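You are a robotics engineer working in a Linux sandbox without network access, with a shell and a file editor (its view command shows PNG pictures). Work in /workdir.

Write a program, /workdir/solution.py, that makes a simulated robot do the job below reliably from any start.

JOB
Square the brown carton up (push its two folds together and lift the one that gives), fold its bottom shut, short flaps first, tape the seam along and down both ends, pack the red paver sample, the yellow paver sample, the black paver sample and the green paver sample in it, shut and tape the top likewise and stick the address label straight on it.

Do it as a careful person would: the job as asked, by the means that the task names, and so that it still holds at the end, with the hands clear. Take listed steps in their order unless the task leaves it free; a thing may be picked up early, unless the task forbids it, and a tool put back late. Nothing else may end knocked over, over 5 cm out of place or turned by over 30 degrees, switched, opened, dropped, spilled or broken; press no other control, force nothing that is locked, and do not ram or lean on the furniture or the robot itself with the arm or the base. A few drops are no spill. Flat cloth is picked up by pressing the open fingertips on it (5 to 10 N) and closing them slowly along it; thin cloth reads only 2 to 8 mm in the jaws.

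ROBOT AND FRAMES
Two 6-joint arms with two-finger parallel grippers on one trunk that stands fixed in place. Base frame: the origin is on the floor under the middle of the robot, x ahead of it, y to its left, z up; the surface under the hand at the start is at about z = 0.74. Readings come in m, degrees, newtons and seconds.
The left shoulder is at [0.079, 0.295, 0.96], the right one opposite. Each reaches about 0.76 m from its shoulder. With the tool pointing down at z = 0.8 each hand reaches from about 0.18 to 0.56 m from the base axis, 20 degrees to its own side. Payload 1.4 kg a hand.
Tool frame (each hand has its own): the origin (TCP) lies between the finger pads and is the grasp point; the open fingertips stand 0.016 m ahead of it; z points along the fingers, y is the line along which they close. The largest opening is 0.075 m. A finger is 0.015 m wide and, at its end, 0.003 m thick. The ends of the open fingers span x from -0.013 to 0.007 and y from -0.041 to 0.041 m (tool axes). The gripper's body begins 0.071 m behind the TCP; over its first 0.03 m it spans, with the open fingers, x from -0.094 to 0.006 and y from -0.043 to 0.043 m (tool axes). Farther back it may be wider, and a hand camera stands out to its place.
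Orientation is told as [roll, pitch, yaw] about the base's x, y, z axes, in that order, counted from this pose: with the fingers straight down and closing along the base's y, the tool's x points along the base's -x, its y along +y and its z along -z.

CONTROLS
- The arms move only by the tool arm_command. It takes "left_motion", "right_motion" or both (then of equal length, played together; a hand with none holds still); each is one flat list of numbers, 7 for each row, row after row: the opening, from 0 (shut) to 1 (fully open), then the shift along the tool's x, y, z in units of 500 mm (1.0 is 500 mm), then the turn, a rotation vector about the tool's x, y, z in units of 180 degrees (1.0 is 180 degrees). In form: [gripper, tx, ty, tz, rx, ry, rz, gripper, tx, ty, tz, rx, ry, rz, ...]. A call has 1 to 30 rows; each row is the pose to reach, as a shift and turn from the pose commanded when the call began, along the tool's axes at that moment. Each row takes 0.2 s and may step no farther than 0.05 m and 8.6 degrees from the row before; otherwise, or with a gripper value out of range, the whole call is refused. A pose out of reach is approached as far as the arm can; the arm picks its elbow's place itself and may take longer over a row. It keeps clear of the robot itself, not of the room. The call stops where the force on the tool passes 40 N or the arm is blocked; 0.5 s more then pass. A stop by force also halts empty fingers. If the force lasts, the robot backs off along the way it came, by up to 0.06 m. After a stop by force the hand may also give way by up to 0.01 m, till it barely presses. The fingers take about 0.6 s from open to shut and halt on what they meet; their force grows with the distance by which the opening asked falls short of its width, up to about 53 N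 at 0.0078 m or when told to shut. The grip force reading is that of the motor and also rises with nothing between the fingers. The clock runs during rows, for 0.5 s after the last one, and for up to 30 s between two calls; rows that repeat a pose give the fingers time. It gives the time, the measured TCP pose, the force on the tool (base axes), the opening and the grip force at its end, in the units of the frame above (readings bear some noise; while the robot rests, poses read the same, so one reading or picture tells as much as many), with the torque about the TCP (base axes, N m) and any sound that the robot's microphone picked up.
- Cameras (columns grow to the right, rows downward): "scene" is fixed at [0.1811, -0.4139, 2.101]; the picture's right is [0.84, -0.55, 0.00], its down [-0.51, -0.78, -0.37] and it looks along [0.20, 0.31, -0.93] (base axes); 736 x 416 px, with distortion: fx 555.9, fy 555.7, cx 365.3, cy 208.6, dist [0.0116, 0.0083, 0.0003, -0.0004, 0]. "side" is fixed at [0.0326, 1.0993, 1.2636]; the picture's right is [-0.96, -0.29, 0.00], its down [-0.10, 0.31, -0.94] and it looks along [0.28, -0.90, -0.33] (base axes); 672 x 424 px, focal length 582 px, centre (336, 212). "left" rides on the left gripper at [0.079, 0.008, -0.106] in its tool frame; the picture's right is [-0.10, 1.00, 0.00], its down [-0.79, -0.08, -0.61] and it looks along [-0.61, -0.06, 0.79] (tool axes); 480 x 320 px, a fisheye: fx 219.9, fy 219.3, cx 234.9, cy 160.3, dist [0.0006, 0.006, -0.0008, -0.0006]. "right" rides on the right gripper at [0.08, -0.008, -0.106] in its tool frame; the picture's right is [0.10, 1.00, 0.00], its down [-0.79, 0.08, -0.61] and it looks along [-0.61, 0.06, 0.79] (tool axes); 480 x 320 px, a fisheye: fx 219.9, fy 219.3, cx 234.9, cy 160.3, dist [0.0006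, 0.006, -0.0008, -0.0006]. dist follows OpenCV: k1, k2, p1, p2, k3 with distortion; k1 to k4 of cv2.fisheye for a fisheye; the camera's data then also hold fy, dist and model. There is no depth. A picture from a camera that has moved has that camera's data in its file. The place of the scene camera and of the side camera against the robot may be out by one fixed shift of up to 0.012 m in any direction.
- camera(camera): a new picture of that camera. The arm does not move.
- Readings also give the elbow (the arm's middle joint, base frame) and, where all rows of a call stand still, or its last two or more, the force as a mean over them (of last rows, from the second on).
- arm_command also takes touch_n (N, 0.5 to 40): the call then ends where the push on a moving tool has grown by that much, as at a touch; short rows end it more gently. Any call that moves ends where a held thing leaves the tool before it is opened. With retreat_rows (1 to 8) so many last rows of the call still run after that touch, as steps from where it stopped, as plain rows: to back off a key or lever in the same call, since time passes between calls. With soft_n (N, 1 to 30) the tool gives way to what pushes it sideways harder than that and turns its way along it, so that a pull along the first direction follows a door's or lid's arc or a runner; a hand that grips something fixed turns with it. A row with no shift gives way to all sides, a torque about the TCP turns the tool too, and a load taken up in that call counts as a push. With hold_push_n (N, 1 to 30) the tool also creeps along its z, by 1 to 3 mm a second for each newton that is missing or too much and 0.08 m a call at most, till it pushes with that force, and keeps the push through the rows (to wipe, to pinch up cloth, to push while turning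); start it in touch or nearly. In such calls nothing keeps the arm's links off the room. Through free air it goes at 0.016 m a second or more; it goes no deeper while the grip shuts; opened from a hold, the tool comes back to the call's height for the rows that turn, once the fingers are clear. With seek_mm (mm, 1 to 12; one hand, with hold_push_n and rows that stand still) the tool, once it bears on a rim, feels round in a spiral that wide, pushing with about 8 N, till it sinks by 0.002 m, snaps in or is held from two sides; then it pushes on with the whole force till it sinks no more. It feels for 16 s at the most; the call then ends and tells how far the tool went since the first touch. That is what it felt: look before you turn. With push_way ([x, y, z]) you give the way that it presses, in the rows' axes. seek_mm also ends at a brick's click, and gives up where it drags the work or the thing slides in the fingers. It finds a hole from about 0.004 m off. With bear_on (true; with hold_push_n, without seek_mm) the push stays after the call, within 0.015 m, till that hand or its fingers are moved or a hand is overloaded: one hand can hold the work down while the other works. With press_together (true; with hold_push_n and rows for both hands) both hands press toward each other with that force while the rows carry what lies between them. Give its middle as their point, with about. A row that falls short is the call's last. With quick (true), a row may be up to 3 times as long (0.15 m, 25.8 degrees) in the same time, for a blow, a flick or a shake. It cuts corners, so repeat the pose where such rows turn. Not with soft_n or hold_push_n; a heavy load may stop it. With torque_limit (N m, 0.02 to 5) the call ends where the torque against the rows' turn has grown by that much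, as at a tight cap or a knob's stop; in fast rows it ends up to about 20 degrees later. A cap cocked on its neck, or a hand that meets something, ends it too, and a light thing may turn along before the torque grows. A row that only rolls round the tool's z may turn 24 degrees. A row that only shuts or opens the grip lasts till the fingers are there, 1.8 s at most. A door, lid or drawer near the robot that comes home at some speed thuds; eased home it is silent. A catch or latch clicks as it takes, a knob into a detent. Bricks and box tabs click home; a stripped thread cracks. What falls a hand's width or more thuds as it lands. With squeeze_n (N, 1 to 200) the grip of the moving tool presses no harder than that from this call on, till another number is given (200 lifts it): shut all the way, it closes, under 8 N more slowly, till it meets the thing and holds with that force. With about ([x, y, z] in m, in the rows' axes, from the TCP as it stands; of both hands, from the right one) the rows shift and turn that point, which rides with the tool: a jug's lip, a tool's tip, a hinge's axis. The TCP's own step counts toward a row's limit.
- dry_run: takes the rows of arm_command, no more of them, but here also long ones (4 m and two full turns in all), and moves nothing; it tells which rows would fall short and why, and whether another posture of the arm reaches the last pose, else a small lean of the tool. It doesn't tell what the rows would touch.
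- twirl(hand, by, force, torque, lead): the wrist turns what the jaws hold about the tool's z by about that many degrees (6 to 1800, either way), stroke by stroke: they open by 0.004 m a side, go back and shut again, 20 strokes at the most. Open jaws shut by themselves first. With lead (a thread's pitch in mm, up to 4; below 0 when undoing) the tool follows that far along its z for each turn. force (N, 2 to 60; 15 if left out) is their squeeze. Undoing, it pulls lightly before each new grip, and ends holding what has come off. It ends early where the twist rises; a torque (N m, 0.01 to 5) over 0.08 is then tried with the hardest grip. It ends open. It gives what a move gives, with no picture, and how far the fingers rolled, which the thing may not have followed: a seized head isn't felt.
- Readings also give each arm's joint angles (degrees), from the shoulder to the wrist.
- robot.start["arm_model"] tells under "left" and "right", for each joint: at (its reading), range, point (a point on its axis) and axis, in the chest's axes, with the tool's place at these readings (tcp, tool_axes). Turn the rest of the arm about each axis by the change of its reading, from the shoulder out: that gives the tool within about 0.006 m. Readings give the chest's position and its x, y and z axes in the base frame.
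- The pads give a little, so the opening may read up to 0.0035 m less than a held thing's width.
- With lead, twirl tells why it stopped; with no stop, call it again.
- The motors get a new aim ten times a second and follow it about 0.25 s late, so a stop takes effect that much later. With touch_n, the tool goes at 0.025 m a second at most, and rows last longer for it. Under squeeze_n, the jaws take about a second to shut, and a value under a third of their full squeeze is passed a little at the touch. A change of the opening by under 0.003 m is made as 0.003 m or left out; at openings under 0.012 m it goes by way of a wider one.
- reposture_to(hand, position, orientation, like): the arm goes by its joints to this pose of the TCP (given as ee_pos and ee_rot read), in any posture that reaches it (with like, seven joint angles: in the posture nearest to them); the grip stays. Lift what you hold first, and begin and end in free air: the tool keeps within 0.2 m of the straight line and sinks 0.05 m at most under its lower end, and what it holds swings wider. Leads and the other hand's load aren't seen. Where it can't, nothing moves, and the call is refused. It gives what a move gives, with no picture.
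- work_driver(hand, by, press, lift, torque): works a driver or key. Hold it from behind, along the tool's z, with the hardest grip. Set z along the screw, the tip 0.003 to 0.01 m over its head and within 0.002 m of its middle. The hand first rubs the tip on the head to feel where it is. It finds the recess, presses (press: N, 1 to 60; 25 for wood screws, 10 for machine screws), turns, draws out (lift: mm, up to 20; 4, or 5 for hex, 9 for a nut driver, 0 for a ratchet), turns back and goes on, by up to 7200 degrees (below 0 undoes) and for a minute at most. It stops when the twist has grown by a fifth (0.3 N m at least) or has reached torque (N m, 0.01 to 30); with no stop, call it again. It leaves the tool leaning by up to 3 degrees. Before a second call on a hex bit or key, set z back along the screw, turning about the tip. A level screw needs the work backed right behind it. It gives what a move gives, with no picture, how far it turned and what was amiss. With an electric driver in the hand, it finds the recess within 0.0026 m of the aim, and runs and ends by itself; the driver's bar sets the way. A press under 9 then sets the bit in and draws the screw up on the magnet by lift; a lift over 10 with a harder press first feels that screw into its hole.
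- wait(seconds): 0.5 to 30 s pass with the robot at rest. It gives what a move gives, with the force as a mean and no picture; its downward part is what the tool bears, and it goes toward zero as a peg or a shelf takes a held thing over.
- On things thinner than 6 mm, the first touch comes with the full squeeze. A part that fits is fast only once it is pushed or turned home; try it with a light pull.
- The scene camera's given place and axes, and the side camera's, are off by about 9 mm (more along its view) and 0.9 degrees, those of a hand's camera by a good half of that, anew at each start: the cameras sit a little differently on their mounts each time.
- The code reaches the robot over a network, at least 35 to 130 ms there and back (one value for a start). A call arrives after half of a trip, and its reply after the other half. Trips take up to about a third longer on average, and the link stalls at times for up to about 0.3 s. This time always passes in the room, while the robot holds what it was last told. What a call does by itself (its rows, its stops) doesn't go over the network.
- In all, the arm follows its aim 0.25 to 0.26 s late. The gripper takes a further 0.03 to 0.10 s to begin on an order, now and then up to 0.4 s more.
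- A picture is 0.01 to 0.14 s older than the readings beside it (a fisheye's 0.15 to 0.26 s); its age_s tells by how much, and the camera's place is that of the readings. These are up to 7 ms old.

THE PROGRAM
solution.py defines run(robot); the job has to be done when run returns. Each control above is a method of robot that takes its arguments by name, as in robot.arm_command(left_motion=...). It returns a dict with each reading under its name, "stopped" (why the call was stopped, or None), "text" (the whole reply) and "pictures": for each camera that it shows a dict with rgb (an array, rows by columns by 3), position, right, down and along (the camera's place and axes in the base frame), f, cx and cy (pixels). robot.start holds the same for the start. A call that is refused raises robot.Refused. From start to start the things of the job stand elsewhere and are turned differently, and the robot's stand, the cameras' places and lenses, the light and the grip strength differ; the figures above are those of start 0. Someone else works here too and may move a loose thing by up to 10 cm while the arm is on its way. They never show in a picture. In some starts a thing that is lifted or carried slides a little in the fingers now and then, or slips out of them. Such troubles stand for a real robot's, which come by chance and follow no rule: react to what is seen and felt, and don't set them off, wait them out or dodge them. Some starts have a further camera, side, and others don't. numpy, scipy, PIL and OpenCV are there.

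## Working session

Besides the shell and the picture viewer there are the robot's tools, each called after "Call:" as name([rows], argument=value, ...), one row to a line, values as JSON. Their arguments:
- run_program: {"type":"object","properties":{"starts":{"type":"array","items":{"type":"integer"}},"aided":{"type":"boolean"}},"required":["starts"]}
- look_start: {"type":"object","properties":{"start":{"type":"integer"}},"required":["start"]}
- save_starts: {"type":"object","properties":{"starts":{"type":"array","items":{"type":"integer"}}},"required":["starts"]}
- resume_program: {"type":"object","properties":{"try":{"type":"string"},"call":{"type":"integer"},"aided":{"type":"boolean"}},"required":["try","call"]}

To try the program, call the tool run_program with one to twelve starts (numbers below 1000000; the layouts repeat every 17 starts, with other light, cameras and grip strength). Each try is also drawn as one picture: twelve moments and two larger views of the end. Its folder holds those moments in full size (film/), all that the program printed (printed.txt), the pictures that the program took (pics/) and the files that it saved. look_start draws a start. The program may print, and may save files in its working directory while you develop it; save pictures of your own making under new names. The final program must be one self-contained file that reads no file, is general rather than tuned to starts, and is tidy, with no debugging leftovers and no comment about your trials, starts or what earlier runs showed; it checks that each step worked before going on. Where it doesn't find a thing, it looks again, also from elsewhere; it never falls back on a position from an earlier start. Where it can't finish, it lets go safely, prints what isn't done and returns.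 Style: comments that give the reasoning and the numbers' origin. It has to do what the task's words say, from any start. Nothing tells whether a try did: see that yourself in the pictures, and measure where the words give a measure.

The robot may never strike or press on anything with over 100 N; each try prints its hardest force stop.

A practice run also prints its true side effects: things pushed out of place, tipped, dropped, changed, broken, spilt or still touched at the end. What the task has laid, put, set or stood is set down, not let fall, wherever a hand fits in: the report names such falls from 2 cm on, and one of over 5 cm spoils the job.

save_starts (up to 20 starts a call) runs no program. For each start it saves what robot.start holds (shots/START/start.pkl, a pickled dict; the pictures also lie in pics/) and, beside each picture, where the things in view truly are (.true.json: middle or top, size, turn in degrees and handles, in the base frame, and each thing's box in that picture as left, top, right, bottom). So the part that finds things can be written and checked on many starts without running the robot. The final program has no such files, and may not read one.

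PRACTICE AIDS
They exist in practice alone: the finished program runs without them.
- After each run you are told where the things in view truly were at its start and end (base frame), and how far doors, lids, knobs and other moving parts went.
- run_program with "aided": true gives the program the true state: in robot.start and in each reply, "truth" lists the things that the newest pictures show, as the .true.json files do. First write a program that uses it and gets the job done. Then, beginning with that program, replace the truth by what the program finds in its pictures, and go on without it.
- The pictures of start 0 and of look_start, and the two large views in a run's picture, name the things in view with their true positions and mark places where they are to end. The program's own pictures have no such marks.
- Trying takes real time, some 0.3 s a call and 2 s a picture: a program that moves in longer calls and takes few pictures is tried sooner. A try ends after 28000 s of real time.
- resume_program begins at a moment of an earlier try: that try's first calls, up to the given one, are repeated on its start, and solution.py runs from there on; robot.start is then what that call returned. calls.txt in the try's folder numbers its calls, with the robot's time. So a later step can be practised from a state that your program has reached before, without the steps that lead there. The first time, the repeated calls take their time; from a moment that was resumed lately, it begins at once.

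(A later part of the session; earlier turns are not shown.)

```bash
cd /workdir/dev; sed -n 1,420p job.py
```

```text
from see import *

PAVERS = ('red', 'yellow', 'black', 'green')
# Colour, shape and the turns at which to search for each loose thing.
THINGS = {'label': ('white', LABEL, range(-64, 65, 8)), 'carton': ('card', FLAT, range(-150, 30, 5)), 'gun': ('gun', GUN, range(-60, 100, 6)),
          **{name: (name, PAVER, range(0, 180, 12)) for name in PAVERS}}
LOOKOUTS = [vec(j, 0, 100, 76, 90, 0) for j in (-40, 0, 30)]
BOTTOM, TOP = 0.171, 0.098
ALL_UP = dict.fromkeys(SIDES, 0)
TIP_END = brick((-0.0105, 0.0045), (-0.003, 0.003), (0.016,)) - TIP

ROLLER = Pose((0, 0, 0.029))
GRIPS_A = [ROLLER @ Pose((-0.21, 0.033, -0.004), aim(0, dip)) for dip in (85, 75, 65, 55)]
GRIP_B = ROLLER @ Pose((-0.178, 0.033, -0.004), rot(Y, -20) @ rot(Z, 180) @ DOWN)
GUN_UP = np.column_stack([-Z, X, -Y])


def block(T, x, y, z):
    low, high = np.transpose([x, y, z])
    return T @ Pose((low + high) / 2), (high - low) / 2


def outline(x, y):
    """A rectangle on the table as small balls."""
    return np.array([(a, b, 0.004, 0.0) for a in np.linspace(*x, 13) for b in np.linspace(*y, 9)])


def gap_to(balls, blocks):
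    return min(from_block(balls, T, half).min() for T, half in blocks)


def best(options, score):
    scores = [score(o) for o in options]
    return options[int(np.argmax(scores))], max(scores)


def heading(arm, point):
    d = point - arm.kin.base
    return np.degrees(np.arctan2(d[1], d[0]))


def slid(P, spot, shift):
    """Where a paver ends that is dragged by a spot of it; its friction acts at a mean radius of 0.0235 m."""
    for _ in range(5):
        r = P.R @ spot
        P = P.turned(Z, np.degrees(np.cross(r, shift / 5)[2] / (0.0235 ** 2 + r @ r)), P @ spot).shifted(shift / 5)
    return P


def fold_poses(F):
    """Hands at the two folds of the flat carton F, as functions of the way out from the fold, the height and the pushes inward and down."""
    def left(out, up=0.001, f=0, down=0):
        return pushing(F @ tip_at((-0.114 - out, 0, up), aim(0, 52, -90)), F.R @ vec(f, 0, -down), TIP)

    def right(out, up=0.003, f=0, down=0):
        return pushing(F @ tip_at((0.265 + out, 0, up), aim(90, 68)), F.R @ vec(-f, 0, -down), TIP)
    return left, right


def vee(F, corner, f=0, out=0.0, up=0.0):
    """Open jaws astride the carton's upper right edge, the tube being opened to that corner angle."""
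    R, a = rot(Y, 18) @ aim(90, 68), np.radians(corner)
    edge = vec(0.113 + 0.15 * np.cos(a) + out, 0, 0.008 + 0.15 * np.sin(a) + up)
    finger = min((R @ vec(-0.003, y, 0.015) for y in (-0.031, 0.031)), key=lambda p: p[0])
    return pushing(F @ Pose(edge - 0.06 * X - finger, R), F.R @ vec(-1.5 * (f > 0), 0, -f), TIP)


def tipping(start, end, tilt, pitch, bend=None, lift=0.0):
    """Hand on the upper bottom flap while the tube goes over from lying at start to standing at end."""
    a = np.radians(tilt)
    middle = start.toward(end, tilt / 90).shifted(0, 0, 0.077 * np.cos(a) + 0.123 * np.sin(a) + lift)
    flap = rot(X, -(pitch - tilt if bend is None else bend)) @ vec(0, -0.055, 0)
    return middle @ Pose(rot(X, -tilt) @ (vec(-0.035, -0.048, 0.075) + flap), rot(X, -pitch) @ rot(Z, -50) @ aim(90, 0, 90))


TIPPING = ((15, 42, 0), (30, 55, 0.005), (45, 66, 0.01), (60, 77, 0.01), (75, 88, 0.015), (90, 97, 0.025), (90, 90, 0.006))


def on_edge(arm, F, spot, style, out=0.0):
    """Shut fingertips on the table at an edge of the flat carton; spot is (point, inward), style is aim() counted from the arm's heading."""
    p, n = F @ spot[0], F.R @ spot[1]
    R = aim(heading(arm, p) + style[0], *style[1:])
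    end = TIP_END @ R.T
    return tip_at(p - n * ((end @ n).max() + out) - Z * end[:, 2].min(), R)


def above(T, share=1.0):
    """Up from a grip, and a little back along the fingers."""
    return T.along(0, 0, -0.045 * share).shifted(0, 0, 0.025 * share)


def in_box(B, side, y, z, tilt, dip):
    return B @ Pose((0.058, side * y, z), rot(X, side * tilt) @ aim(0, dip))


class Job:
    def __init__(self, robot):
        self.rig = Rig(robot)
        self.at, self.green, self.held = {}, {}, {}
        self.box, self.H, self.bulk, self.gun_home = None, BOTTOM, None, None

    # ---- Seeing ----

    def balls(self):
        return np.concatenate([np.c_[C[0], r] for C, r in (body_balls(a, a.q + a.bend(a.q) - a.offset) for a in self.rig.arms)])

    def look(self, *arms):
        return [prepare(self.rig.look(c), self.green[c], self.balls()) for c in ('scene', *(a.side for a in arms))]

    def views(self, arms):
        """Pictures from where the hands are, and then, for as long as more are wanted, from elsewhere."""
        yield self.look(*arms)
        for q in LOOKOUTS:
            for arm in self.rig.arms:
                if arm not in self.held:
                    self.travel(arm, arm.pose_of(q))
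                    yield self.look(arm)
                    self.park(arm)

    def spot_in(self, pictures, name):
        kind, parts, turns = THINGS[name]
        skip = self.blocks_of('label')[:1] if name == 'black' else ()     # the feeder is as dark as that paver
        before = self.at.get(name)

        def allowed(xy):
            on_top = (xy[..., 0] > self.edge - 0.03) & (xy[..., 0] < self.wall + 0.05) & (xy[..., 1] < 0.4)
            return on_top & (np.linalg.norm(xy - before.p[:2], axis=-1) < 0.2) if before else on_top
        guesses = [search(pictures, kind, parts, turns, allowed, skip)]
        if before:
            near = before.gap(guesses[0])[0] < 0.012 and abs(wrap(yaw_of(before) - yaw_of(guesses[0]), 180)) < 15
            guesses = [before] + guesses * (not near)
        middle = guesses[0] @ parts[0].mean(0)
        facing = sorted(pictures, key=lambda p: p.fisheye * np.linalg.norm(p.pose.inv() @ middle - 0.2 * Z))[:3]
        found = max((fit(facing, kind, lambda: parts, guess) for guess in guesses), key=lambda f: f.area)
        if found.share > 0.7:
            self.at[name] = found.pose
        return found.share > 0.7

    def find(self, name, *arms):
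        """Look where a loose thing lies now; true if that is about where it was thought to be."""
        before = self.at.get(name)
        for i, pictures in enumerate(self.views(arms)):
            if self.spot_in(pictures, name):
                return i == 0 and before is not None and (np.array(before.gap(self.at[name])) < (0.02, 12)).all()
        raise Failed('cannot find the %s' % name)

    def see_box(self, flaps, *arms, corner=None):
        """Bring the standing box's pose up to date; flaps tells the angles of those that are not shut."""
        extra = [(flaps.get('far', 0), 4), (corner or 90, 8 if corner else 0.1)]

        def shape(far, angle):
            return standing(self.H, {**flaps, 'far': far} if flaps else {}, angle)
        T, (_, angle), share, _ = fit(self.look(*arms), 'card', shape, self.box, extra)
        if share < 0.85:
            raise Failed('the carton is not standing where it should')
        moved, self.box = self.box.gap(T)[0], T
        return angle if corner else moved

    # ---- Moving about ----

    def blocks_of(self, name):
        T = self.at[name]
        if name == 'label':     # the feeder, and the label that stands out of it
            return [block(T, (-0.036, 0.088), (-0.061, 0.061), (0, 0.075)), block(T, (-0.057, 0), (-0.038, 0.038), (0.07, 0.077))]
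        if name == 'gun':
            return [block(T, (-0.16, -0.05), (0.005, 0.115), (0, 0.058)), block(T, (-0.295, 0.012), (-0.012, 0.046), (0, 0.05))]
        points = THINGS[name][1][0]
        return [block(T, *np.transpose([points.min(0), points.max(0)]))]

    def blocks(self, *skip):
        out = [block(Pose(), (self.wall, self.wall + 0.3), (-0.9, 0.6), (0, TABLE + 0.2))]
        out += [b for name in self.at if name not in skip for b in self.blocks_of(name)]
        return out + ([block(self.box, *self.bulk)] if self.box and 'box' not in skip else [])

    def travel(self, arm, T, *then, v=0.1, skip=()):
        arm.bias = np.zeros(6)
        if travel(self.rig, arm, T, self.blocks(*skip), *then, v=v):
            raise Failed('the %s hand ran into something' % arm.side)

    def park(self, arm):
        if arm.goal.gap(arm.pose_of(PARK))[0] > 0.02:
            self.travel(arm, arm.pose_of(PARK))

    def box_size(self, height):
        self.bulk = ((-LONG - 0.003, LONG + 0.003), (-WIDE - 0.003, WIDE + 0.003), (0, height))

    # ---- Taking stock ----

    def survey(self):
        rig = self.rig
        rig.park()
        for a in rig.arms:
            rig.resync(a)
        taken = [(rig.look('scene'), 'scene', self.balls())]
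        for i in range(9):
            rig.move({a: a.swing(a.pose_of(vec(*SURVEY[a.side][i]))) for a in rig.arms})
            taken += [(rig.look(a.side), a.side, self.balls()) for a in rig.arms]
        rig.park()
        shots = {c: [p for p, camera, _ in taken if camera == c] for c in ('scene', 'left', 'right')}
        if calibrate(rig, shots['scene'][0], {a: shots[a.side] for a in rig.arms}) < 3:
            raise Failed('the hand cameras cannot be matched with the scene camera')
        self.green = {c: table_green(pictures) for c, pictures in shots.items()}
        pictures = [prepare(p, self.green[camera], balls) for p, camera, balls in taken]
        self.edge, self.wall = table_limits(pictures[0])
        for name in THINGS:
            if not self.spot_in([pictures[0]] + (shots['right'] if name == 'gun' else []), name):
                self.find(name)

    def choose_places(self):
        """Where the box is to stand, and where the flat carton is to lie to be opened."""
        L, R = self.rig.arms
        fixed = self.blocks('carton', 'gun', *PAVERS)
        body = outline((-LONG, LONG), (-WIDE, WIDE)) + (0, 0, 0.07, 0)

        def standing_room(B):
            packing = [in_box(B, s, 0.036, 0.04, 16, 52) for s in (-1, 1)] + [in_box(B, 1, 0, 0.225, 0, 46)]
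            return (min(gap_to(placed(B, body), fixed) / 0.06, (B.p[0] - self.edge - 0.085) / 0.025, ease(L, packing, [], 12))
                    - 3 * np.linalg.norm(B.p[:2] - (0.405, -0.08)))
        self.spot = best([on_table(x, y, -52) for x in np.arange(0.365, 0.44, 0.01) for y in np.arange(-0.2, -0.04, 0.01)], standing_room)[0]
        spots = [on_table(x, y, yaw) for x in np.arange(0.33, 0.48, 0.02) for y in np.arange(-0.21, -0.06, 0.02) for yaw in (-90, -80, -70, -60)]
        self.flat_spot = best(spots, lambda F: self.opening_room(F, fixed) - 1.5 * F.gap(self.at['carton'])[0] - abs(yaw_of(F) + 78) / 150)[0]

    def opening_room(self, F, blocks):
        """How easily (1 at best) the flat carton is opened and stood up where it lies at F."""
        L, R = self.rig.arms
        leaning = outline((-0.19, 0.26), (-0.124, 0.124)) + (0, 0, 0.07, 0)      # bent over, the tube leans 0.08 m beyond its left fold
        room = min(gap_to(placed(F, leaning), blocks) / 0.02, ((F @ (0.26 * X))[0] - self.edge) / 0.08, ((F @ (-0.11 * X))[0] - self.edge) / 0.05)
        if room < 0.2:
            return room - 9
        left, right = fold_poses(F)
        lifting = [tipping(F, self.spot, *pose) for pose in ((0, 30, 0), (0, 30), (45, 66))]
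        return min(room, ease(L, [left(0.025), left(0)] + lifting, blocks), ease(R, [right(0), vee(F, 40), vee(F, 148)], blocks))

    def carton_way(self):
        """Poses of the flat carton from where it lies to its spot: sliding first, turning first or both at once, whichever has more room."""
        middle = Pose((0.075, 0, 0))
        a, b = self.at['carton'] @ middle, self.flat_spot @ middle
        fixed, sheet = self.blocks('carton', 'gun', *PAVERS), outline((-0.11, 0.26), (-0.124, 0.124))
        vias = [a.toward(b, 0.5), Pose(b.p, a.R), Pose(a.p, b.R), Pose(b.p - 0.03 * X, a.R)]
        ways = [[T @ middle.inv() for T in [a] + through(a, (via, b), 0.1, 30)] for via in vias]
        return best(ways, lambda way: sum(min(gap_to(placed(F, sheet), fixed) - 0.015, 0) for F in way[1:]) - 1e-4 * len(way))[0]

    # ---- Picking and placing ----

    def take(self, arm, name, choose):
        """Pick a thing up; choose() gives the grip in the thing's frame and the opening. Returns the grip."""
        rig = self.rig
        widths, mass, middle, balls = (((0.022,), 0.4, vec(-0.12, 0.045, 0.029), placed(ROLLER, GUN_BALLS)) if name == 'gun' else
                                       ((0.045, 0.035), 0.27, 0.0175 * Z, np.array([(x, 0, 0.0175, 0.03) for x in (-0.02, 0.02)])))
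        for _ in range(5):
            grip, arm.opening, easy = choose()
            if easy < 0.1:
                raise Upset('the %s hand has no room to take the %s' % (arm.side, name))
            self.travel(arm, above(self.at[name] @ grip))
            if not self.find(name, arm):
                continue
            T = self.at[name] @ grip
            rig.go(arm, above(T, 0.75), v=0.1)
            rig.trim(arm)
            if arm.at.p[2] - arm.goal.p[2] < 0.012:
                rig.go(arm, T, v=0.08)
            if arm.at.p[2] - T.p[2] < 0.012:
                rig.trim(arm)
                rig.grip(arm, 0, rows=4)
                if min(abs(arm.width - w) for w in widths) < 0.004:
                    arm.load, arm.carried, arm.bias = (mass, grip.inv() @ middle), placed(grip.inv(), balls), np.zeros(6)
                    self.held[arm] = name, grip
                    self.came_from = self.at.pop(name)
                    rig.go(arm, T.shifted(0, 0, 0.012), above(T), v=0.1)
                    return grip
            rig.grip(arm, 1.0)
            rig.go(arm, above(T, 1.2), v=0.1)
            self.find(name, arm)
        raise Failed('cannot get hold of the %s' % name)

    def release(self, arm, opening):
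        name, grip = self.held.pop(arm)
        T = arm.goal @ grip.inv()
        self.at[name] = on_table(*T.p[:2], yaw_of(T))
        arm.load, arm.carried, arm.bias = (0.0, 0 * Z), np.zeros((0, 4)), np.zeros(6)
        self.rig.grip(arm, opening, rows=4)

    def put(self, arm, place):
        name, grip = self.held[arm]
        T = place @ grip
        self.travel(arm, above(T))
        self.rig.trim(arm)
        self.rig.go(arm, T.shifted(0, 0, 0.012), T.shifted(0, 0, -0.002), v=0.06)
        self.release(arm, 0.7 if name == 'gun' else 0.85)
        self.rig.go(arm, above(T, 1.1), v=0.12)
        self.find(name, arm)

    def carrying(self, action, *args):
        """Do something that carries a thing; where that slips out of the fingers, look for it and begin anew."""
        for _ in range(3):
            try:
                return action(*args)
            except Upset:
                for arm, (name, _) in list(self.held.items()):
                    self.release(arm, 0.85)
                    self.park(arm)
                    self.find(name)
        return action(*args)

    def paver_grip(self, arm, name, dips, P=None):
        """The easiest grip across a paver, its opening and how easy it is."""
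        P, blocks, before = P or self.at[name], self.blocks(name), arm.opening

        def easy(option):
            azimuth, dip, arm.opening = option
            T = P @ Pose((0, 0, 0.0255), aim(azimuth, dip))
            return ease(arm, [T, above(T)], blocks, 12, 0.008) - dip / 500 + arm.opening / 2 - 0.45
        (azimuth, dip, opening), score = best([(a, d, o) for a in (0, 180) for d in dips for o in (0.9, 0.76)], easy)
        arm.opening = before
        return Pose((0, 0, 0.0255), aim(azimuth, dip)), opening, score

    def nudge(self, name):
        """Push or pull a paver that no hand can grip, with shut fingertips, to where one can."""
        P, arms = self.at[name], self.rig.arms
        blocks, solid = self.blocks(name), self.blocks(name, 'carton')
        foot = outline((-0.0375, 0.0375), (-0.0225, 0.0225))
        spots = [(vec(s * 0.0375, 0, 0), -s * X) for s in (-1, 1)] + [(vec(x, s * 0.0225, 0), -s * Y) for s in (-1, 1) for x in (-0.027, 0, 0.027)]
        pushes = [(spot, P.R @ rot(Z, slant) @ inward) for spot, inward in spots for slant in (-25, 0, 25)]

        def worth(push):
            end = slid(P, push[0], 0.05 * push[1])
            grip = max(self.paver_grip(a, name, (46, 60, 80), end)[2] for a in arms)
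            room = min(gap_to(placed(end, foot), solid), end.p[0] - self.edge - 0.04, 0.36 - end.p[1], 0.01)
            return np.clip(grip, -1, 0.7) + 60 * room - 3 * min(np.linalg.norm(end.p - a.kin.base) for a in arms)

        def poses(arm, dip, roll, swing):
            touch = P @ spot + 0.028 * Z
            T = tip_at(touch - 0.02 * way, aim(heading(arm, touch) + swing, dip, roll))
            return [T.shifted(0, 0, 0.035), pushing(T, -6 * Z, TIP), pushing(T.shifted(0.062 * way), 4 * way - 6 * Z, TIP), T.shifted(0.055 * way + 0.04 * Z)]
        for arm in arms:
            arm.opening = 0
        styles = [(arm, dip, roll, swing) for arm in arms for dip in (28, 34, 40, 46, 55, 70) for roll in (90, -90) for swing in (0, -35, 35)]
        for spot, way in sorted(pushes, key=worth, reverse=True):
            (arm, *style), score = best(styles, lambda o: min(ease(o[0], poses(*o), blocks, 12, 0.008), 0.8) + o[1] / 200 - abs(o[3]) / 300)
            if score > 0.6:
                break
        else:
            raise Failed('no hand can reach the %s paver' % name)
        self.park(self.rig.other(arm))
        first, *rest = poses(arm, *style)
        self.travel(arm, first, *rest, v=0.05)
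        self.at[name] = slid(P, spot, 0.05 * way)
        self.park(arm)
        self.find(name)
        if 'carton' in self.at:
            self.find('carton')

    def move_paver(self, name, keep_out):
        """Put a paver where it is out of the way and easy for the left hand; the right one fetches what the left cannot."""
        L, R = self.rig.arms
        dips = (46, 52, 60, 70, 80, 90)
        for _ in range(4):
            arm = best([L, R], lambda a: self.paver_grip(a, name, dips)[2] + 0.3 * (a is L))[0]
            if self.paver_grip(arm, name, dips)[2] > 0.2:
                break
            self.nudge(name)
        self.park(self.rig.other(arm))
        scene = self.look()[0]
        other = scene.free * (1 - likeness(scene, 'table')) * (1 - likeness(scene, THINGS[name][0]))
        others = self.blocks(name)
        grip = self.take(arm, name, lambda: self.paver_grip(arm, name, dips))
        foot = outline((-0.0375, 0.0375), (-0.0225, 0.0225))

        def fits(P):
            balls = placed(P, foot)
            room = min(gap_to(balls, others) / 0.035, (balls[:, 0].min() - self.edge) / 0.015, 1)
            if room < 0.3:
                return room - 9
            bare = 1 - 4 * scene.sample(other, placed(P, foot * (1.5, 2, 0, 1))[None, :, :3]).mean() - max(P.p[1] - 0.36, 0) * 30
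            aside = min(between(balls, keep_out) / 0.02, 1) if len(keep_out) else 1
            reach = min(ease(arm, [P @ grip], others, 12, 0.008), max(ease(L, [P @ Pose(grip.p, aim(azimuth, 55))], others, 12, 0.008) for azimuth in (0, 180)))
            return min(room, bare, reach) + 0.5 * aside - np.linalg.norm(P.p[:2] - (0.4, 0.25))
        carried, opening, arm.carried, arm.opening = arm.carried, arm.opening, np.zeros((0, 4)), 0.85
        heading = yaw_of(Pose(R=grip.R @ DOWN))
        place = best([on_table(x, y, yaw - heading) for x in np.arange(0.24, 0.61, 0.02) for y in np.arange(0.0, 0.39, 0.02) for yaw in (-35, 0, 35)], fits)[0]
        arm.carried, arm.opening = carried, opening
        self.put(arm, place)
        if arm is R:
            self.park(R)

    def make_room(self):
        """Clear the pavers off the carton's way, and lay the gun aside, turned as the grip for taping needs it."""
        L, R = self.rig.arms
        self.choose_places()
        way = self.carton_way()
        # The sheet itself, the left hand's place at the fold, and the box with its drift.
        keep_out = np.concatenate([placed(F, np.r_[outline((-0.11, 0.26), (-0.124, 0.124)) + (0, 0, 0, 0.012), [(-0.15, 0, 0, 0.04)]]) for F in way]
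                                  + [placed(self.flat_spot, np.array([(-0.17, y, 0, 0.04) for y in (-0.07, 0, 0.07)])), placed(self.spot, outline((-LONG, LONG), (-WIDE, WIDE)) + (0, 0, 0, 0.04))])
        for _ in range(7):
            behind = [n for n in PAVERS if self.at[n].p[1] < 0.06]      # there the box would bar the left hand's way
            name, depth = best(PAVERS, lambda n: -gap_to(keep_out, self.blocks_of(n)) + 0.3 * (n in behind))
            if depth < 0:
                break
            self.carrying(self.move_paver, name, keep_out)
        self.park(L)
        # The right hand works at the right fold and beside the box.
        keep_out = np.concatenate([keep_out, placed(self.flat_spot, np.array([(0.3, 0, 0, 0.04)]))] + [placed(F, np.array([(0.27, 0, 0, 0.03)])) for F in way])
        wall, gun = self.blocks(*self.at), placed(ROLLER, GUN_BALLS)

        def handy(G):
            balls = placed(G, gun)
            room = min(between(balls, keep_out) / 0.03, gap_to(balls, wall) / 0.03, (balls[:, 0].min() - self.edge + 0.05) / 0.03, (balls[:, 1].min() + 0.74) / 0.03, 1)
            return room - 9 if room < 0 else min(room, ease(R, [G @ GRIP_B, above(G @ GRIP_B, 1.1)], wall, 12), self.gun_grip(G)[1]) - abs(G.p[1] + 0.45) / 10
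        self.gun_spot = best([on_table(x, y, yaw) @ Pose((0.178, -0.033, 0)) for x in np.arange(0.26, 0.48, 0.03) for y in np.arange(-0.68, -0.5, 0.025) for yaw in (25, 40, 55)], handy)[0]
        self.carrying(self.move_gun, self.gun_spot)

    def gun_grip(self, *places):
        """The steepest grip from behind that the right hand manages at all these places of the gun, and how easy it is."""
        return best(GRIPS_A, lambda g: ease(self.rig.right, [T for G in places for T in (G @ g, above(G @ g, 1.1))], [], 12) - g.R[2, 2] / 10)

    def move_gun(self, place):
        self.take(self.rig.right, 'gun', lambda: (self.gun_grip(self.at['gun'], place)[0], 0.7, 1))
        self.gun_home = self.gun_home or self.came_from
        self.put(self.rig.right, place)
```

```bash
cd /workdir/dev; sed -n 420,872p job.py
```

```text
    # ---- Squaring ----

    def slide_carton(self):
        """Carry the flat carton to its spot between two fingertips, at the folds or, where those are out of reach, at the flaps' edges."""
        rig, arms = self.rig, self.rig.arms
        pairs = ([((vec(-0.11, y, 0), X), (vec(0.26, y, 0), -X)) for y in (0, -0.07, 0.07)]
                 + [((vec(x, s * 0.124, 0), -s * Y), (vec(x, -s * 0.124, 0), s * Y)) for x in (0.075, 0.0, 0.15) for s in (1, -1)])
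        styles = [(a, d, r) for a in (-60, -30, 0, 30, 60) for d in (48, 60, 75) for r in (-90, -45, 0, 45, 90)]
        for a in arms:
            a.opening = 0
        for attempt in range(8):
            self.find('carton')
            way, blocks = self.carton_way(), self.blocks('carton')
            d, turn = self.at['carton'].gap(self.flat_spot)
            if d < 0.012 and turn < 4 or d < 0.06 and turn < 15 and self.opening_room(self.at['carton'], blocks) > 0.8 - 0.08 * attempt:
                return

            def stride(arm, spot, style):
                """How many poses of the way the hand can follow, plus how easily; the tip's back corner is too slick to hold."""
                worst = 1
                for i, F in enumerate(way):
                    T, off = on_edge(arm, F, spot, style), F.R @ spot[1] * -0.018
                    push = T.R.T @ F.R @ spot[1]
                    now = min(worst, 1 + 4 * push[0], 1 + 4 * push[2], (T.p[0] - self.edge) / 0.02)
                    if now < 0.5 or (now := min(now, ease(arm, [T, T.shifted(off), T.shifted(off + 0.055 * Z)], blocks, 14, 0.012))) < 0.5:
                        return i + 0.9 * worst * (i > 0)
                    worst = now
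                return len(way) + 0.9 * worst
            reach = -1
            for pair in pairs:
                option = [(spot, *best(styles, lambda s: stride(a, spot, s))) for a, spot in zip(arms, pair)]
                if min(o[2] for o in option) > reach + 0.5:
                    plan, reach = option, min(o[2] for o in option)
                if reach > len(way):
                    break
            way = way[:int(reach)]
            if len(way) < 2:
                raise Failed('the hands cannot reach two edges of the flat carton')

            def hands(F, out=0.0, up=0.0, f=None):
                poses = [on_edge(a, F, spot, style, out).shifted(0, 0, up) for a, (spot, style, _) in zip(arms, plan)]
                return poses if f is None else [a.grounded(T, f * F.R @ spot[1], 2.0) for a, T, (spot, *_) in zip(arms, poses, plan)]
            for a, T in zip(arms, hands(way[0], 0.018, 0.05)):
                self.travel(a, T)
            if not self.find('carton', *arms) or self.at['carton'].gap(way[0])[0] > 0.008:
                continue
            if not rig.both(hands(way[0], 0.018, 0.006), hands(way[0], 0.018, f=0), hands(way[0], 0.002, f=1), *[hands(F, f=4) for F in way], v=0.06, w=15):
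                rig.both(hands(way[-1], 0.002, f=0), hands(way[-1], 0.014, 0.004), v=0.06)
            rig.both([a.goal.shifted(0, 0, 0.05) for a in arms], v=0.1)
            self.at['carton'] = way[-1]
        raise Failed('cannot slide the flat carton into reach')

    def see_tube(self, F, corner, *arms):
        """Pose and corner angle of the carton that lies on its front wall, whether it is open as thought or has fallen flat."""
        pictures = self.look(*arms)
        flat = search(pictures, *THINGS['carton'], lambda xy: np.linalg.norm(xy - F.p[:2], axis=-1) < 0.2)
        fits = [fit(pictures, 'card', lying, T, [(angle, 15)]) for T, angle in ((F, corner), (F, 32), (flat, 2))]
        found = max(fits, key=lambda f: f.area)
        if found.share < 0.8:
            raise Failed('the carton is not lying where it should')
        return found.pose, found.values[0]

    def pop(self, force):
        """Push the flat carton's folds together and lift the right one."""
        rig, (L, R) = self.rig, self.rig.arms
        for _ in range(4):
            self.slide_carton()
            left, right = fold_poses(self.at['carton'])
            self.travel(L, left(0.02, 0.06))
            self.travel(R, right(0.02, 0.06))
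            if self.find('carton', L, R):
                break
        F = self.at['carton']
        left, right = fold_poses(F)

        def arc(corner, f=0):
            a = np.radians(corner)
            return right(-0.15 * (1 - np.cos(a)), 0.15 * np.sin(a) - 0.002, f)
        # The left tip has to meet the lower layer, so it is pressed on the table, and it pushes less than the right one, lest it ride up.
        rig.both((left(0.02, 0.004), right(0.02, 0.006)), (left(0.012, down=4), right(0.012, down=2)), (left(0, f=2, down=6), right(0, down=2)),
                 (left(0, f=3, down=10), right(0, f=4, down=2)), v=0.05)
        if not rig.both((left(0, f=6, down=11), right(0, 0.018, 8)), (left(0, f=0.8 * force, down=13), right(0, 0.018, force)), v=0.04):
            rig.both(*[(left(0, f=0.8 * f, down=4 + 0.4 * f), arc(a, f)) for a, f in ((5, 0.7 * force), (15, 12), (20, 7), (30, 5), (50, 3), (70, 2), (90, 2))], v=0.05)
            rig.go(R, arc(70), arc(50), arc(35), v=0.1)
        rig.go(R, R.goal.shifted(F.R @ vec(0.03, 0, 0.03)), R.goal.shifted(F.R @ vec(0.03, 0, 0.08)), v=0.1)
        return self.see_tube(F, 32, R)

    def bend_over(self, F, corner):
        """Bend the tube well past square: a crease keeps about half of its deepest bend."""
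        rig, (L, R) = self.rig, self.rig.arms
        left = fold_poses(F)[0]
        self.box, self.bulk = F, ((-0.115, 0.115 + 0.15 * np.cos(np.radians(corner))), (-0.124, 0.124), (0, 0.005 + 0.15 * np.sin(np.radians(corner))))
        self.at.pop('carton', None)
        L.opening, R.opening = 0, 0.8
        if L.goal.gap(left(0))[0] > 0.02:
            self.travel(L, left(0.035, 0.03), left(0.015, 0.004), left(0, f=2, down=4))
        self.travel(R, vee(F, corner, 0, 0.02, 0.05))
        # Past square, the right hand's weight holds the tube on the table, and the left hand has to make way.
        rig.go(R, vee(F, corner, 0, 0.02, 0.004), *[vee(F, a, up=0.002) for a in np.linspace(corner, 88, 6)], vee(F, 93, 6), vee(F, 99, 10), v=0.08)
        rig.go(L, left(0.004, 0.003), left(0.04, 0.006), left(0.156, 0.17))
        rig.go(R, vee(F, 104, 7), *[vee(F, a, 3) for a in np.linspace(110, 148, 5)], v=0.07)
        rig.go(R, *[vee(F, a, 1) for a in (135, 120, 105)], vee(F, 92, up=0.003), vee(F, 88, 0, 0.02, 0.05), v=0.08)
        self.bulk = ((-0.115, 0.17), (-0.124, 0.124), (0, 0.155))
        self.park(R)
        return self.see_tube(F, 80, L)

    def square_up(self):
        F, corner = self.at['carton'], 0
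        for attempt in range(7):
            if corner < 15:
                self.box, self.at['carton'] = None, F
                F, corner = self.pop(min(25 + 3 * attempt, 31))
            if corner < 15:
                self.rig.go(self.rig.left, self.rig.left.goal.along(0, 0, -0.025), self.rig.left.goal.along(0, 0, -0.025).shifted(0, 0, 0.04), v=0.1)
                continue
            F, corner = self.bend_over(F, corner)
            if corner > 62:
                self.box, self.corner = F, corner
                return
        raise Failed('the carton does not stay open')

    def stand_up(self):
        """Take the upper bottom flap and tip the tube over onto its top flaps, so that the bottom is up."""
        rig, L = self.rig, self.rig.left
        for _ in range(3):
            corner = self.corner
            start = self.box.along(0.075 * np.cos(np.radians(corner)), 0, 0)
            # The near wall stays put when the short flap squares the tube, so that is what goes to the spot.
            end = self.spot.turned(Z, 4).along(0.045 - WIDE * np.cos(np.radians(corner)), 0, 0)
            T = tipping(start, end, 0, 30, 0, 0.008)
            L.opening = 0.8
            self.travel(L, T.along(0, 0, -0.06), T)
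            L.opening = 0.3
            rig.go(L, tipping(start, end, 0, 30, 18), v=0.05)
            L.opening = 0
            rig.go(L, tipping(start, end, 0, 30), v=0.03)
            if L.width > 0.0015:
                break
            rig.grip(L, 0.8)
            rig.go(L, T.along(0, 0, -0.08))
            self.box, self.corner = self.see_tube(self.box, corner, L)
        else:
            raise Failed('cannot get hold of the bottom flap')
        rig.go(L, *[tipping(start, end, tilt, pitch, lift=lift) for tilt, pitch, lift in TIPPING], v=0.1)
        rig.grip(L, 0.4)
        rig.go(L, L.goal.along(0, 0, -0.03).shifted(0, 0, 0.05))
        self.box, self.corner = end.along(WIDE * (np.cos(np.radians(corner)) - 0.3), 0, 0), 72
        self.box_size(BOTTOM + FLAP)

    # ---- Shutting ----

    def on_box(self, T, force=0 * Z, point=TIP):
        return pushing(self.box @ T, self.box.R @ np.asarray(force, float), point)

    def at_flap(self, side, angle, radius, across, R, f=0, off=0.004, brace=0 * Z):
        T, inward = on_flap(side, angle, self.H, radius, across, R, off)
        return self.on_box(T, f * inward + brace)

    def over_right_wall(self, angle=103, radius=0.042, f=6, off=0.004):
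        """One finger of the right hand on the right flap, the other outside the wall, where it can brace the light box."""
        T, inward = on_flap('right', angle, self.H, radius, 0.028, aim(120, 56, 22), off)
        return self.on_box(T.along(0, -0.0375 * self.rig.right.opening, 0), f * inward)

    def pinch_flap(self, side, look):
        """The left hand takes a standing long flap near its left end; look() brings the box's pose up to date."""
        rig, L = self.rig, self.rig.left
        for _ in range(3):
            look()
            L.opening = 0.7
            self.travel(L, self.on_box(pinch(side, 0, self.H, 0.11)), self.on_box(pinch(side, 0, self.H)), skip=('box',))
            rig.grip(L, 0)
            if L.width > 0.0015:
                return
            rig.grip(L, 0.7)
            rig.go(L, self.on_box(pinch(side, 0, self.H, 0.12)))
        raise Failed('the left hand misses the %s flap' % side)

    def fold_right_flap(self):
        """The left hand holds the near flap. The right flap, going in between the long ones, squares the tube."""
        rig, (L, R), H, F, hold = self.rig, self.rig.arms, self.H, self.at_flap, self.over_right_wall

        def look():
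            corner = np.radians(self.see_box({**ALL_UP, 'far': -5 * (H == BOTTOM)}, L, corner=self.corner if H == BOTTOM else 88))
            self.box = self.box.along(-WIDE * np.cos(corner), WIDE * (1 - np.sin(corner)), 0)
        L.opening = 0.7
        self.travel(L, self.on_box(pinch('near', 0, H, 0.12)))
        self.pinch_flap('near', look)
        # Pushed close to the near wall, the flap bends before the tube shears too far.
        push, R.opening = aim(120, 60, 25), 0
        for more in (0, 1, 2):
            self.travel(R, F('right', 0, 0.056, -0.054, push, off=0.04), F('right', 0, 0.056, -0.054, push, off=0.022), v=0.06)
            rig.trim(R)
            way = ((0, 0.056, -0.056, 0), (10, 0.056, -0.056, 2.5), (20, 0.056, -0.054, 5 + more), (35, 0.055, -0.048, 4.5 + more))
            rig.go(R, *[F('right', a, r, y, push, f) for a, r, y, f in way], v=0.04)
            if R.miss < 0.02:
                rig.go(R, F('right', 55, 0.052, -0.04, push, 3.5 + more), F('right', 72, 0.052, -0.036, push, 3.5 + more), v=0.05)
            bent = R.miss < 0.02
            rig.go(R, F('right', 45, 0.055, -0.04, push), F('right', 20 * bent, 0.06, -0.04, push, off=0.018), v=0.1)
            if bent:
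                break
        else:
            raise Failed('the right short flap does not bend')
        R.opening = 0.95
        rig.go(R, hold(20, 0.06, 0, 0.02), hold(30, 0.054, 0, 0.012), v=0.1)
        for more in (0, 1, 2):
            rig.go(R, hold(40, 0.05, 1), hold(60, 0.048, 3 + more), hold(80, 0.045, 4 + more), hold(), v=0.06)
            if R.at.p[2] - R.goal.p[2] < 0.008:
                break
            rig.go(R, hold(60, 0.05, 0), v=0.06)
        else:
            raise Failed('the right short flap jams')
        R.opening = 0.62
        rig.go(R, hold(f=5.5))
        rig.grip(L, 0.3)
        rig.go(L, self.on_box(pinch('near', 0, H, 0.11)), v=0.12)

    def fold_left_flap(self):
        """Crease the left flap against the right hand's brace, in line with it lest the box turn; it springs half way back."""
        rig, (L, R), F = self.rig, self.rig.arms, self.at_flap
        push, held, L.opening = aim(-14, 54, 80), R.goal, 0
        rig.go(L, F('left', 0, 0.11, 0.02, push, off=0.035), v=0.12)
        for more in (0, 1, 2):
            self.see_box({**ALL_UP, 'right': 105})
            rig.go(L, F('left', 0, 0.057, 0.03, push, off=0.03), F('left', 0, 0.057, 0.03, push, off=0.018), v=0.1)
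            rig.trim(L)
            for a, r, f in ((10, 0.057, 2.5), (22, 0.057, 5), (36, 0.056, 5), (55, 0.052, 4), (80, 0.046, 4.5), (107, 0.042, 6)):
                brace = (f + more) * max(np.cos(np.radians(a)), 0) * self.box.R[:, 0]
                rig.both((F('left', a, r, 0.03, push, f + more), pushing(held, -held.bears[0] - brace, TIP)), v=0.04)
                if L.miss > 0.02:
                    break
            else:
                rig.go(L, *[F('left', a, 0.045, 0.03, push) for a in (80, 55)], F('left', 50, 0.045, 0.03, push).shifted(0, 0, 0.07), v=0.1)
                return
            rig.both((F('left', 0, 0.06, 0.03, push, off=0.035), held), v=0.08)
        raise Failed('the left short flap does not bend')

    def fold_short_flaps(self):
        self.fold_right_flap()
        self.fold_left_flap()

    def fold_long_flaps(self):
        rig, (L, R), H, P, hold = self.rig, self.rig.arms, self.H, self.on_box, self.over_right_wall
        L.opening = 0.45
        rig.go(L, P(fork(H, 0, 0.11)), v=0.12)
        self.see_box({**ALL_UP, 'right': 105, 'left': 55}, L)
        rig.go(L, P(fork(H, 0, 0.10)), P(fork(H, 0, 0.055)), v=0.08)
        rig.grip(L, 0.17)
        rig.go(L, P(fork(H, 0, 0.02), -2 * Z), P(fork(H, 0), -5 * Z), v=0.05)
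        if L.miss > 0.02:
            raise Failed('the left short flap does not go down')
        rig.go(L, P(fork(H, 30), -6 * Z), w=15)
        if L.miss > 0.025:
            raise Failed('the near flap jams')
        R.opening = 0.85
        rig.go(R, hold(85, 0.045, 0), hold(85, 0.045, 0).shifted(0, 0, 0.03), P(tip_at((0.085, 0.03, H + 0.1), aim(115, 48, 6))), v=0.12)
        R.opening = 0
        rig.go(L, P(fork(H, 48), -6 * Z), w=15)
        rig.go(R, P(on_near_flap(H, 0.085, -0.045)), P(on_near_flap(H, 0.055)), v=0.12)
        rig.go(R, P(on_near_flap(H, 0.025), -5 * Z), v=0.04)
        rig.grip(L, 0.25)
        rig.go(L, P(fork(H, 48, 0.022)), P(fork(H, 48, 0.037)).along(0, 0, -0.07), v=0.07)
        rig.go(R, P(on_near_flap(H, 0.012), -8 * Z), P(on_near_flap(H, -0.002, -0.03), -13 * Z), v=0.04)
        if R.at.p[2] - R.goal.p[2] > 0.015:
            raise Failed('the near flap does not go down')

        def far(angle, radius=0.05, f=0):
            return P(pinch('far', angle, H, radius), -f * Z, 0 * Z)
        L.opening = 0.7
        rig.go(L, L.goal.shifted(0, 0, 0.04), far(0, 0.12), v=0.12)
        self.see_box({'far': -3}, L)
        rig.go(L, far(0, 0.11), far(0), v=0.12)
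        rig.grip(L, 0)
        if L.width < 0.0015:
            raise Failed('the left hand missed the far flap')
        rig.go(L, *[far(a, f=3) for a in (10, 30, 50, 70)], w=18)
        if L.miss > 0.025:
            raise Failed('the far flap jams')
        rig.go(L, far(50), far(37))
        rig.grip(L, 0.3)
        rig.go(L, far(37, 0.11))
        L.opening = 0.6

        def astride(y, rise, sideways=0, f=0):
            return P(straddle(H, y, rise), vec(0, -sideways, -f))
        rig.go(L, astride(0.022, 0.085), astride(0.022, 0.055), v=0.1)
        rig.go(L, astride(0.018, 0.042, 1.5, 2), astride(0.004, 0.025, 2.5, 6), astride(0, 0.01, 1, 9), astride(0, 0, 0, 12), v=0.04)
        rig.move({R: R.line(R.goal.along(0, 0, -0.08), v=0.1), L: L.line(astride(0, 0, 0, 17))})
        if abs(L.at.p[2] - L.goal.p[2]) > 0.015:
            raise Failed('the long flaps do not lie flat')
        self.box_size(H + 0.006)

    def shut(self):
        self.fold_short_flaps()
        self.fold_long_flaps()

    # ---- Taping ----

    def tape(self):
        rig, (L, R), H = self.rig, self.rig.arms, self.H
        grip = ROLLER.inv() @ self.take(R, 'gun', lambda: (GRIP_B, 0.7, 1))

        def gun(x, z, lean, fx=0.0, fz=0.0):
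            return self.on_box(Pose((x, 0, H + z), rot(Y, -lean) @ GUN_UP) @ grip, (fx, 0, fz), grip.inv().p)

        def lay(*poses):
            rig.heard = ''
            rig.go(R, *poses, v=0.04)
            return 'rip' in rig.heard
        self.travel(R, gun(0.165, -0.034, 3))
        self.see_box({}, R)
        rig.go(R, gun(0.145, -0.034, 3), v=0.05)
        rig.trim(R)
        laid = [lay(gun(0.127, -0.034, 3), gun(0.124, -0.034, 3, -5.5), gun(0.124, -0.01, 3, -5.5, 0.5))]
        laid += [lay(gun(0.123, 0.002, 5, -4, 1), gun(0.12, 0.011, 8, -2, 0.5), gun(0.111, 0.015, 10, -1, -2), gun(0.1, 0.013, 15, -0.5, -7), gun(0.02, 0.013, 15, -0.5, -7))]
        rig.go(L, Pose(L.goal.p, L.goal.R), L.goal.along(0, 0, -0.05), v=0.08)
        steady = tip_at((-0.09, 0.063, H + 0.005), aim(-42, 27, -60))
        if H == BOTTOM:     # the empty box would slide from the roller at the last wall
            L.opening = 0
            self.travel(L, self.on_box(steady.shifted(0, 0, 0.03)), self.on_box(steady), self.on_box(steady, -12 * Z), v=0.05)
        else:
            self.park(L)
        laid += [lay(gun(0, 0.013, 20, -0.5, -6.5), gun(-0.1, 0.013, 42, -0.5, -6.5))]
        rig.go(R, gun(-0.108, 0.014, 44, 0, -1), gun(-0.132, 0.012, 47), gun(-0.134, -0.016, 48), v=0.04)
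        laid += [lay(gun(-0.124, -0.016, 48, 2), gun(-0.122, -0.016, 48, 6), gun(-0.122, -0.04, 48, 6, -0.3))]
        rig.heard = ''
        rig.go(R, gun(-0.135, -0.04, 46), v=0.05)
        if H == BOTTOM:
            rig.go(L, self.on_box(steady), self.on_box(steady.shifted(0, 0.05, 0.03)), v=0.1)
            self.park(L)
        rig.go(R, gun(-0.22, -0.03, 40), v=0.05)
        cut = 'snap' in rig.heard
        rig.go(R, gun(-0.22, 0.05, 36), v=0.1)
        self.put(R, self.gun_spot)
        self.taped = laid, cut

    # ---- Turning over ----

    def turn_over(self):
        """Between two fingertips below its centre of mass the box swings over by its own weight."""
        rig, (L, R) = self.rig, self.rig.arms

        def tips(B, z, out=0.0, f=0.0):
            return [pushing(B @ tip_at((s * (0.116 + out), 0.003, z), R3), B.R @ vec(-s * f, 0, 0), TIP) for s, R3 in ((-1, aim(12, 50, -95)), (1, aim(135, 40, 50)))]
        self.see_box({}, L)
        L.opening = R.opening = 0
        for arm, T in zip(rig.arms, tips(self.box, 0.093, 0.03)):
            self.travel(arm, T)
        B, end = self.box, self.spot
        rig.both(tips(B, 0.093, 0.015))
        rig.trim(L, R)
        rig.both(tips(B, 0.093, 0.002), tips(B, 0.093, 0, 8), v=0.04)
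        rig.both(tips(B, 0.14, 0, 8), v=0.03)
        rig.call('wait', seconds=2)
        rig.both(tips(end, 0.14, 0, 8), v=0.06, w=15)
        rig.both(tips(end, 0.078, 0, 8), v=0.04)
        rig.both(tips(end, 0.078), tips(end, 0.08, 0.03), v=0.05)
        self.box, self.H = end, TOP
        self.box_size(TOP + FLAP)
        self.park(R)
        self.travel(L, in_box(end, 1, 0, 0.25, 0, 46).shifted(end.R @ vec(-0.1, 0, 0)))
        self.see_box(ALL_UP, L)

    # ---- Packing ----

    def pack(self, name):
        rig, L = self.rig, self.rig.left
        layer, side = divmod(PAVERS.index(name), 2)
        side, dips = 1 - 2 * side, (52, 60, 68)
        self.find(name)
        for _ in range(3):
            if self.paver_grip(L, name, dips)[2] < 0.15:
                self.move_paver(name, placed(self.box, outline((-LONG, LONG), (-WIDE, WIDE)) + (0, 0, 0, 0.04)))
        grip = self.take(L, name, lambda: self.paver_grip(L, name, dips))
        held_dip = np.degrees(np.arcsin(-grip.R[2, 2]))
        dip = min(held_dip, 56)
        low = 0.036 + 0.035 * layer + 0.035 * np.sin(np.radians(held_dip - dip))

        def at(y, z, tilt=0, dip=dip):
            return in_box(self.box, side, y, z, tilt, dip)
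        self.travel(L, at(0, 0.225, 0, 46))
        self.see_box(ALL_UP)
        rig.go(L, at(0, 0.215, 0, 46), v=0.08)
        rig.trim(L)
        rig.go(L, at(0, 0.17, 0, 50), at(0.005, 0.135, 3), at(0.036, low + 0.04, 16), v=0.08)
        rig.trim(L)
        rig.go(L, at(0.036, low, 16), v=0.05)
        self.release(L, 0.7)
        del self.at[name]
        rig.go(L, at(0.03, low + 0.04, 16), at(0.005, 0.135, 3), at(0, 0.17, 0, 50), at(0, 0.225, 0, 46), v=0.1)

    # ---- The label ----

    def label(self):
        rig, (L, R), P = self.rig, self.rig.arms, self.on_box
        H = TOP + 0.002
        self.park(R)
        self.see_box({})
        L.opening = 0.4
        self.find('label')
        for _ in range(4):
            def at(x, up=0.0):
                return self.at['label'] @ tip_at((x, 0, 0.075 + up), aim(0, dip, roll))

            def easy(style):
                poses = [self.at['label'] @ tip_at((x, 0, z), aim(0, *style)) for x, z in ((-0.075, 0.085), (-0.038, 0.075))]
                return ease(L, poses, self.blocks('label'), 12, 0.012) - style[0] / 100 + style[1] / 1000
            dip, roll = best([(d, r) for d in (28, 36, 44, 52) for r in (90, -90)], easy)[0]
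            self.travel(L, at(-0.08, 0.015))
            if self.find('label', L):
                break
        rig.go(L, at(-0.07, 0.003), v=0.05)
        rig.trim(L)
        rig.go(L, at(-0.038), v=0.05)
        rig.trim(L)
        rig.grip(L, 0, rows=5)
        rig.go(L, at(-0.038, 0.015), at(-0.05, 0.04), v=0.03)
        rig.go(L, at(-0.10, 0.10), v=0.06)
        L.carried = np.array([(0, 0, z, 0.04) for z in (0.04, 0.08)])

        def hanging(h):
            """The hand h over the top, so placed that the label's free end stays on its mark."""
            return P(tip_at((0.058 - np.sqrt(0.097 ** 2 - min(h, 0.064) ** 2), 0.032, H + h), aim(0, 28, roll)))

        def dab(x, up=0.0, f=0.0):
            return P(tip_at((x, 0.028, H + 0.002 + up), aim(130, 55, 15)), -f * Z)
        self.travel(L, hanging(0.11))
        R.opening = 0
        self.travel(R, dab(0.11, 0.08))
        rig.go(L, hanging(0.075), v=0.06)
        rig.trim(L)
        rig.go(L, *[hanging(h) for h in (0.064, 0.055, 0.045, 0.03, 0.018, 0.006)], v=0.03)
        L.carried = np.zeros((0, 4))
        for x in (0.045, 0.015, -0.015, -0.045):
            rig.go(R, dab(x, 0.02), dab(x), dab(x, f=7), v=0.06)
            if x == 0.015:
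                rig.grip(L, 0.12)
                rig.go(L, hanging(0.009).shifted(self.box.R @ vec(-0.035, 0, 0)), v=0.02)
                rig.go(L, L.goal.along(0, 0, -0.07).shifted(0, 0, 0.03))
            rig.go(R, dab(x), dab(x, 0.02), v=0.06)
        rig.go(R, dab(0.0, 0.08))

    def tidy(self):
        L, R = self.rig.arms
        self.park(L)
        self.carrying(self.move_gun, self.gun_home)
        self.park(R)

    def steps(self):
        return [('look the table over', self.survey), ('make room', self.make_room), ('square the carton up', self.square_up),
                ('stand it bottom up', self.stand_up), ('fold the bottom shut', self.shut), ('tape the bottom', self.tape),
                ('turn the carton upright', self.turn_over), *[('pack the %s paver' % name, lambda name=name: self.carrying(self.pack, name)) for name in PAVERS],
                ('fold the top shut', self.shut), ('tape the top', self.tape), ('stick the label on', self.label), ('put the tape gun back', self.tidy)]
```

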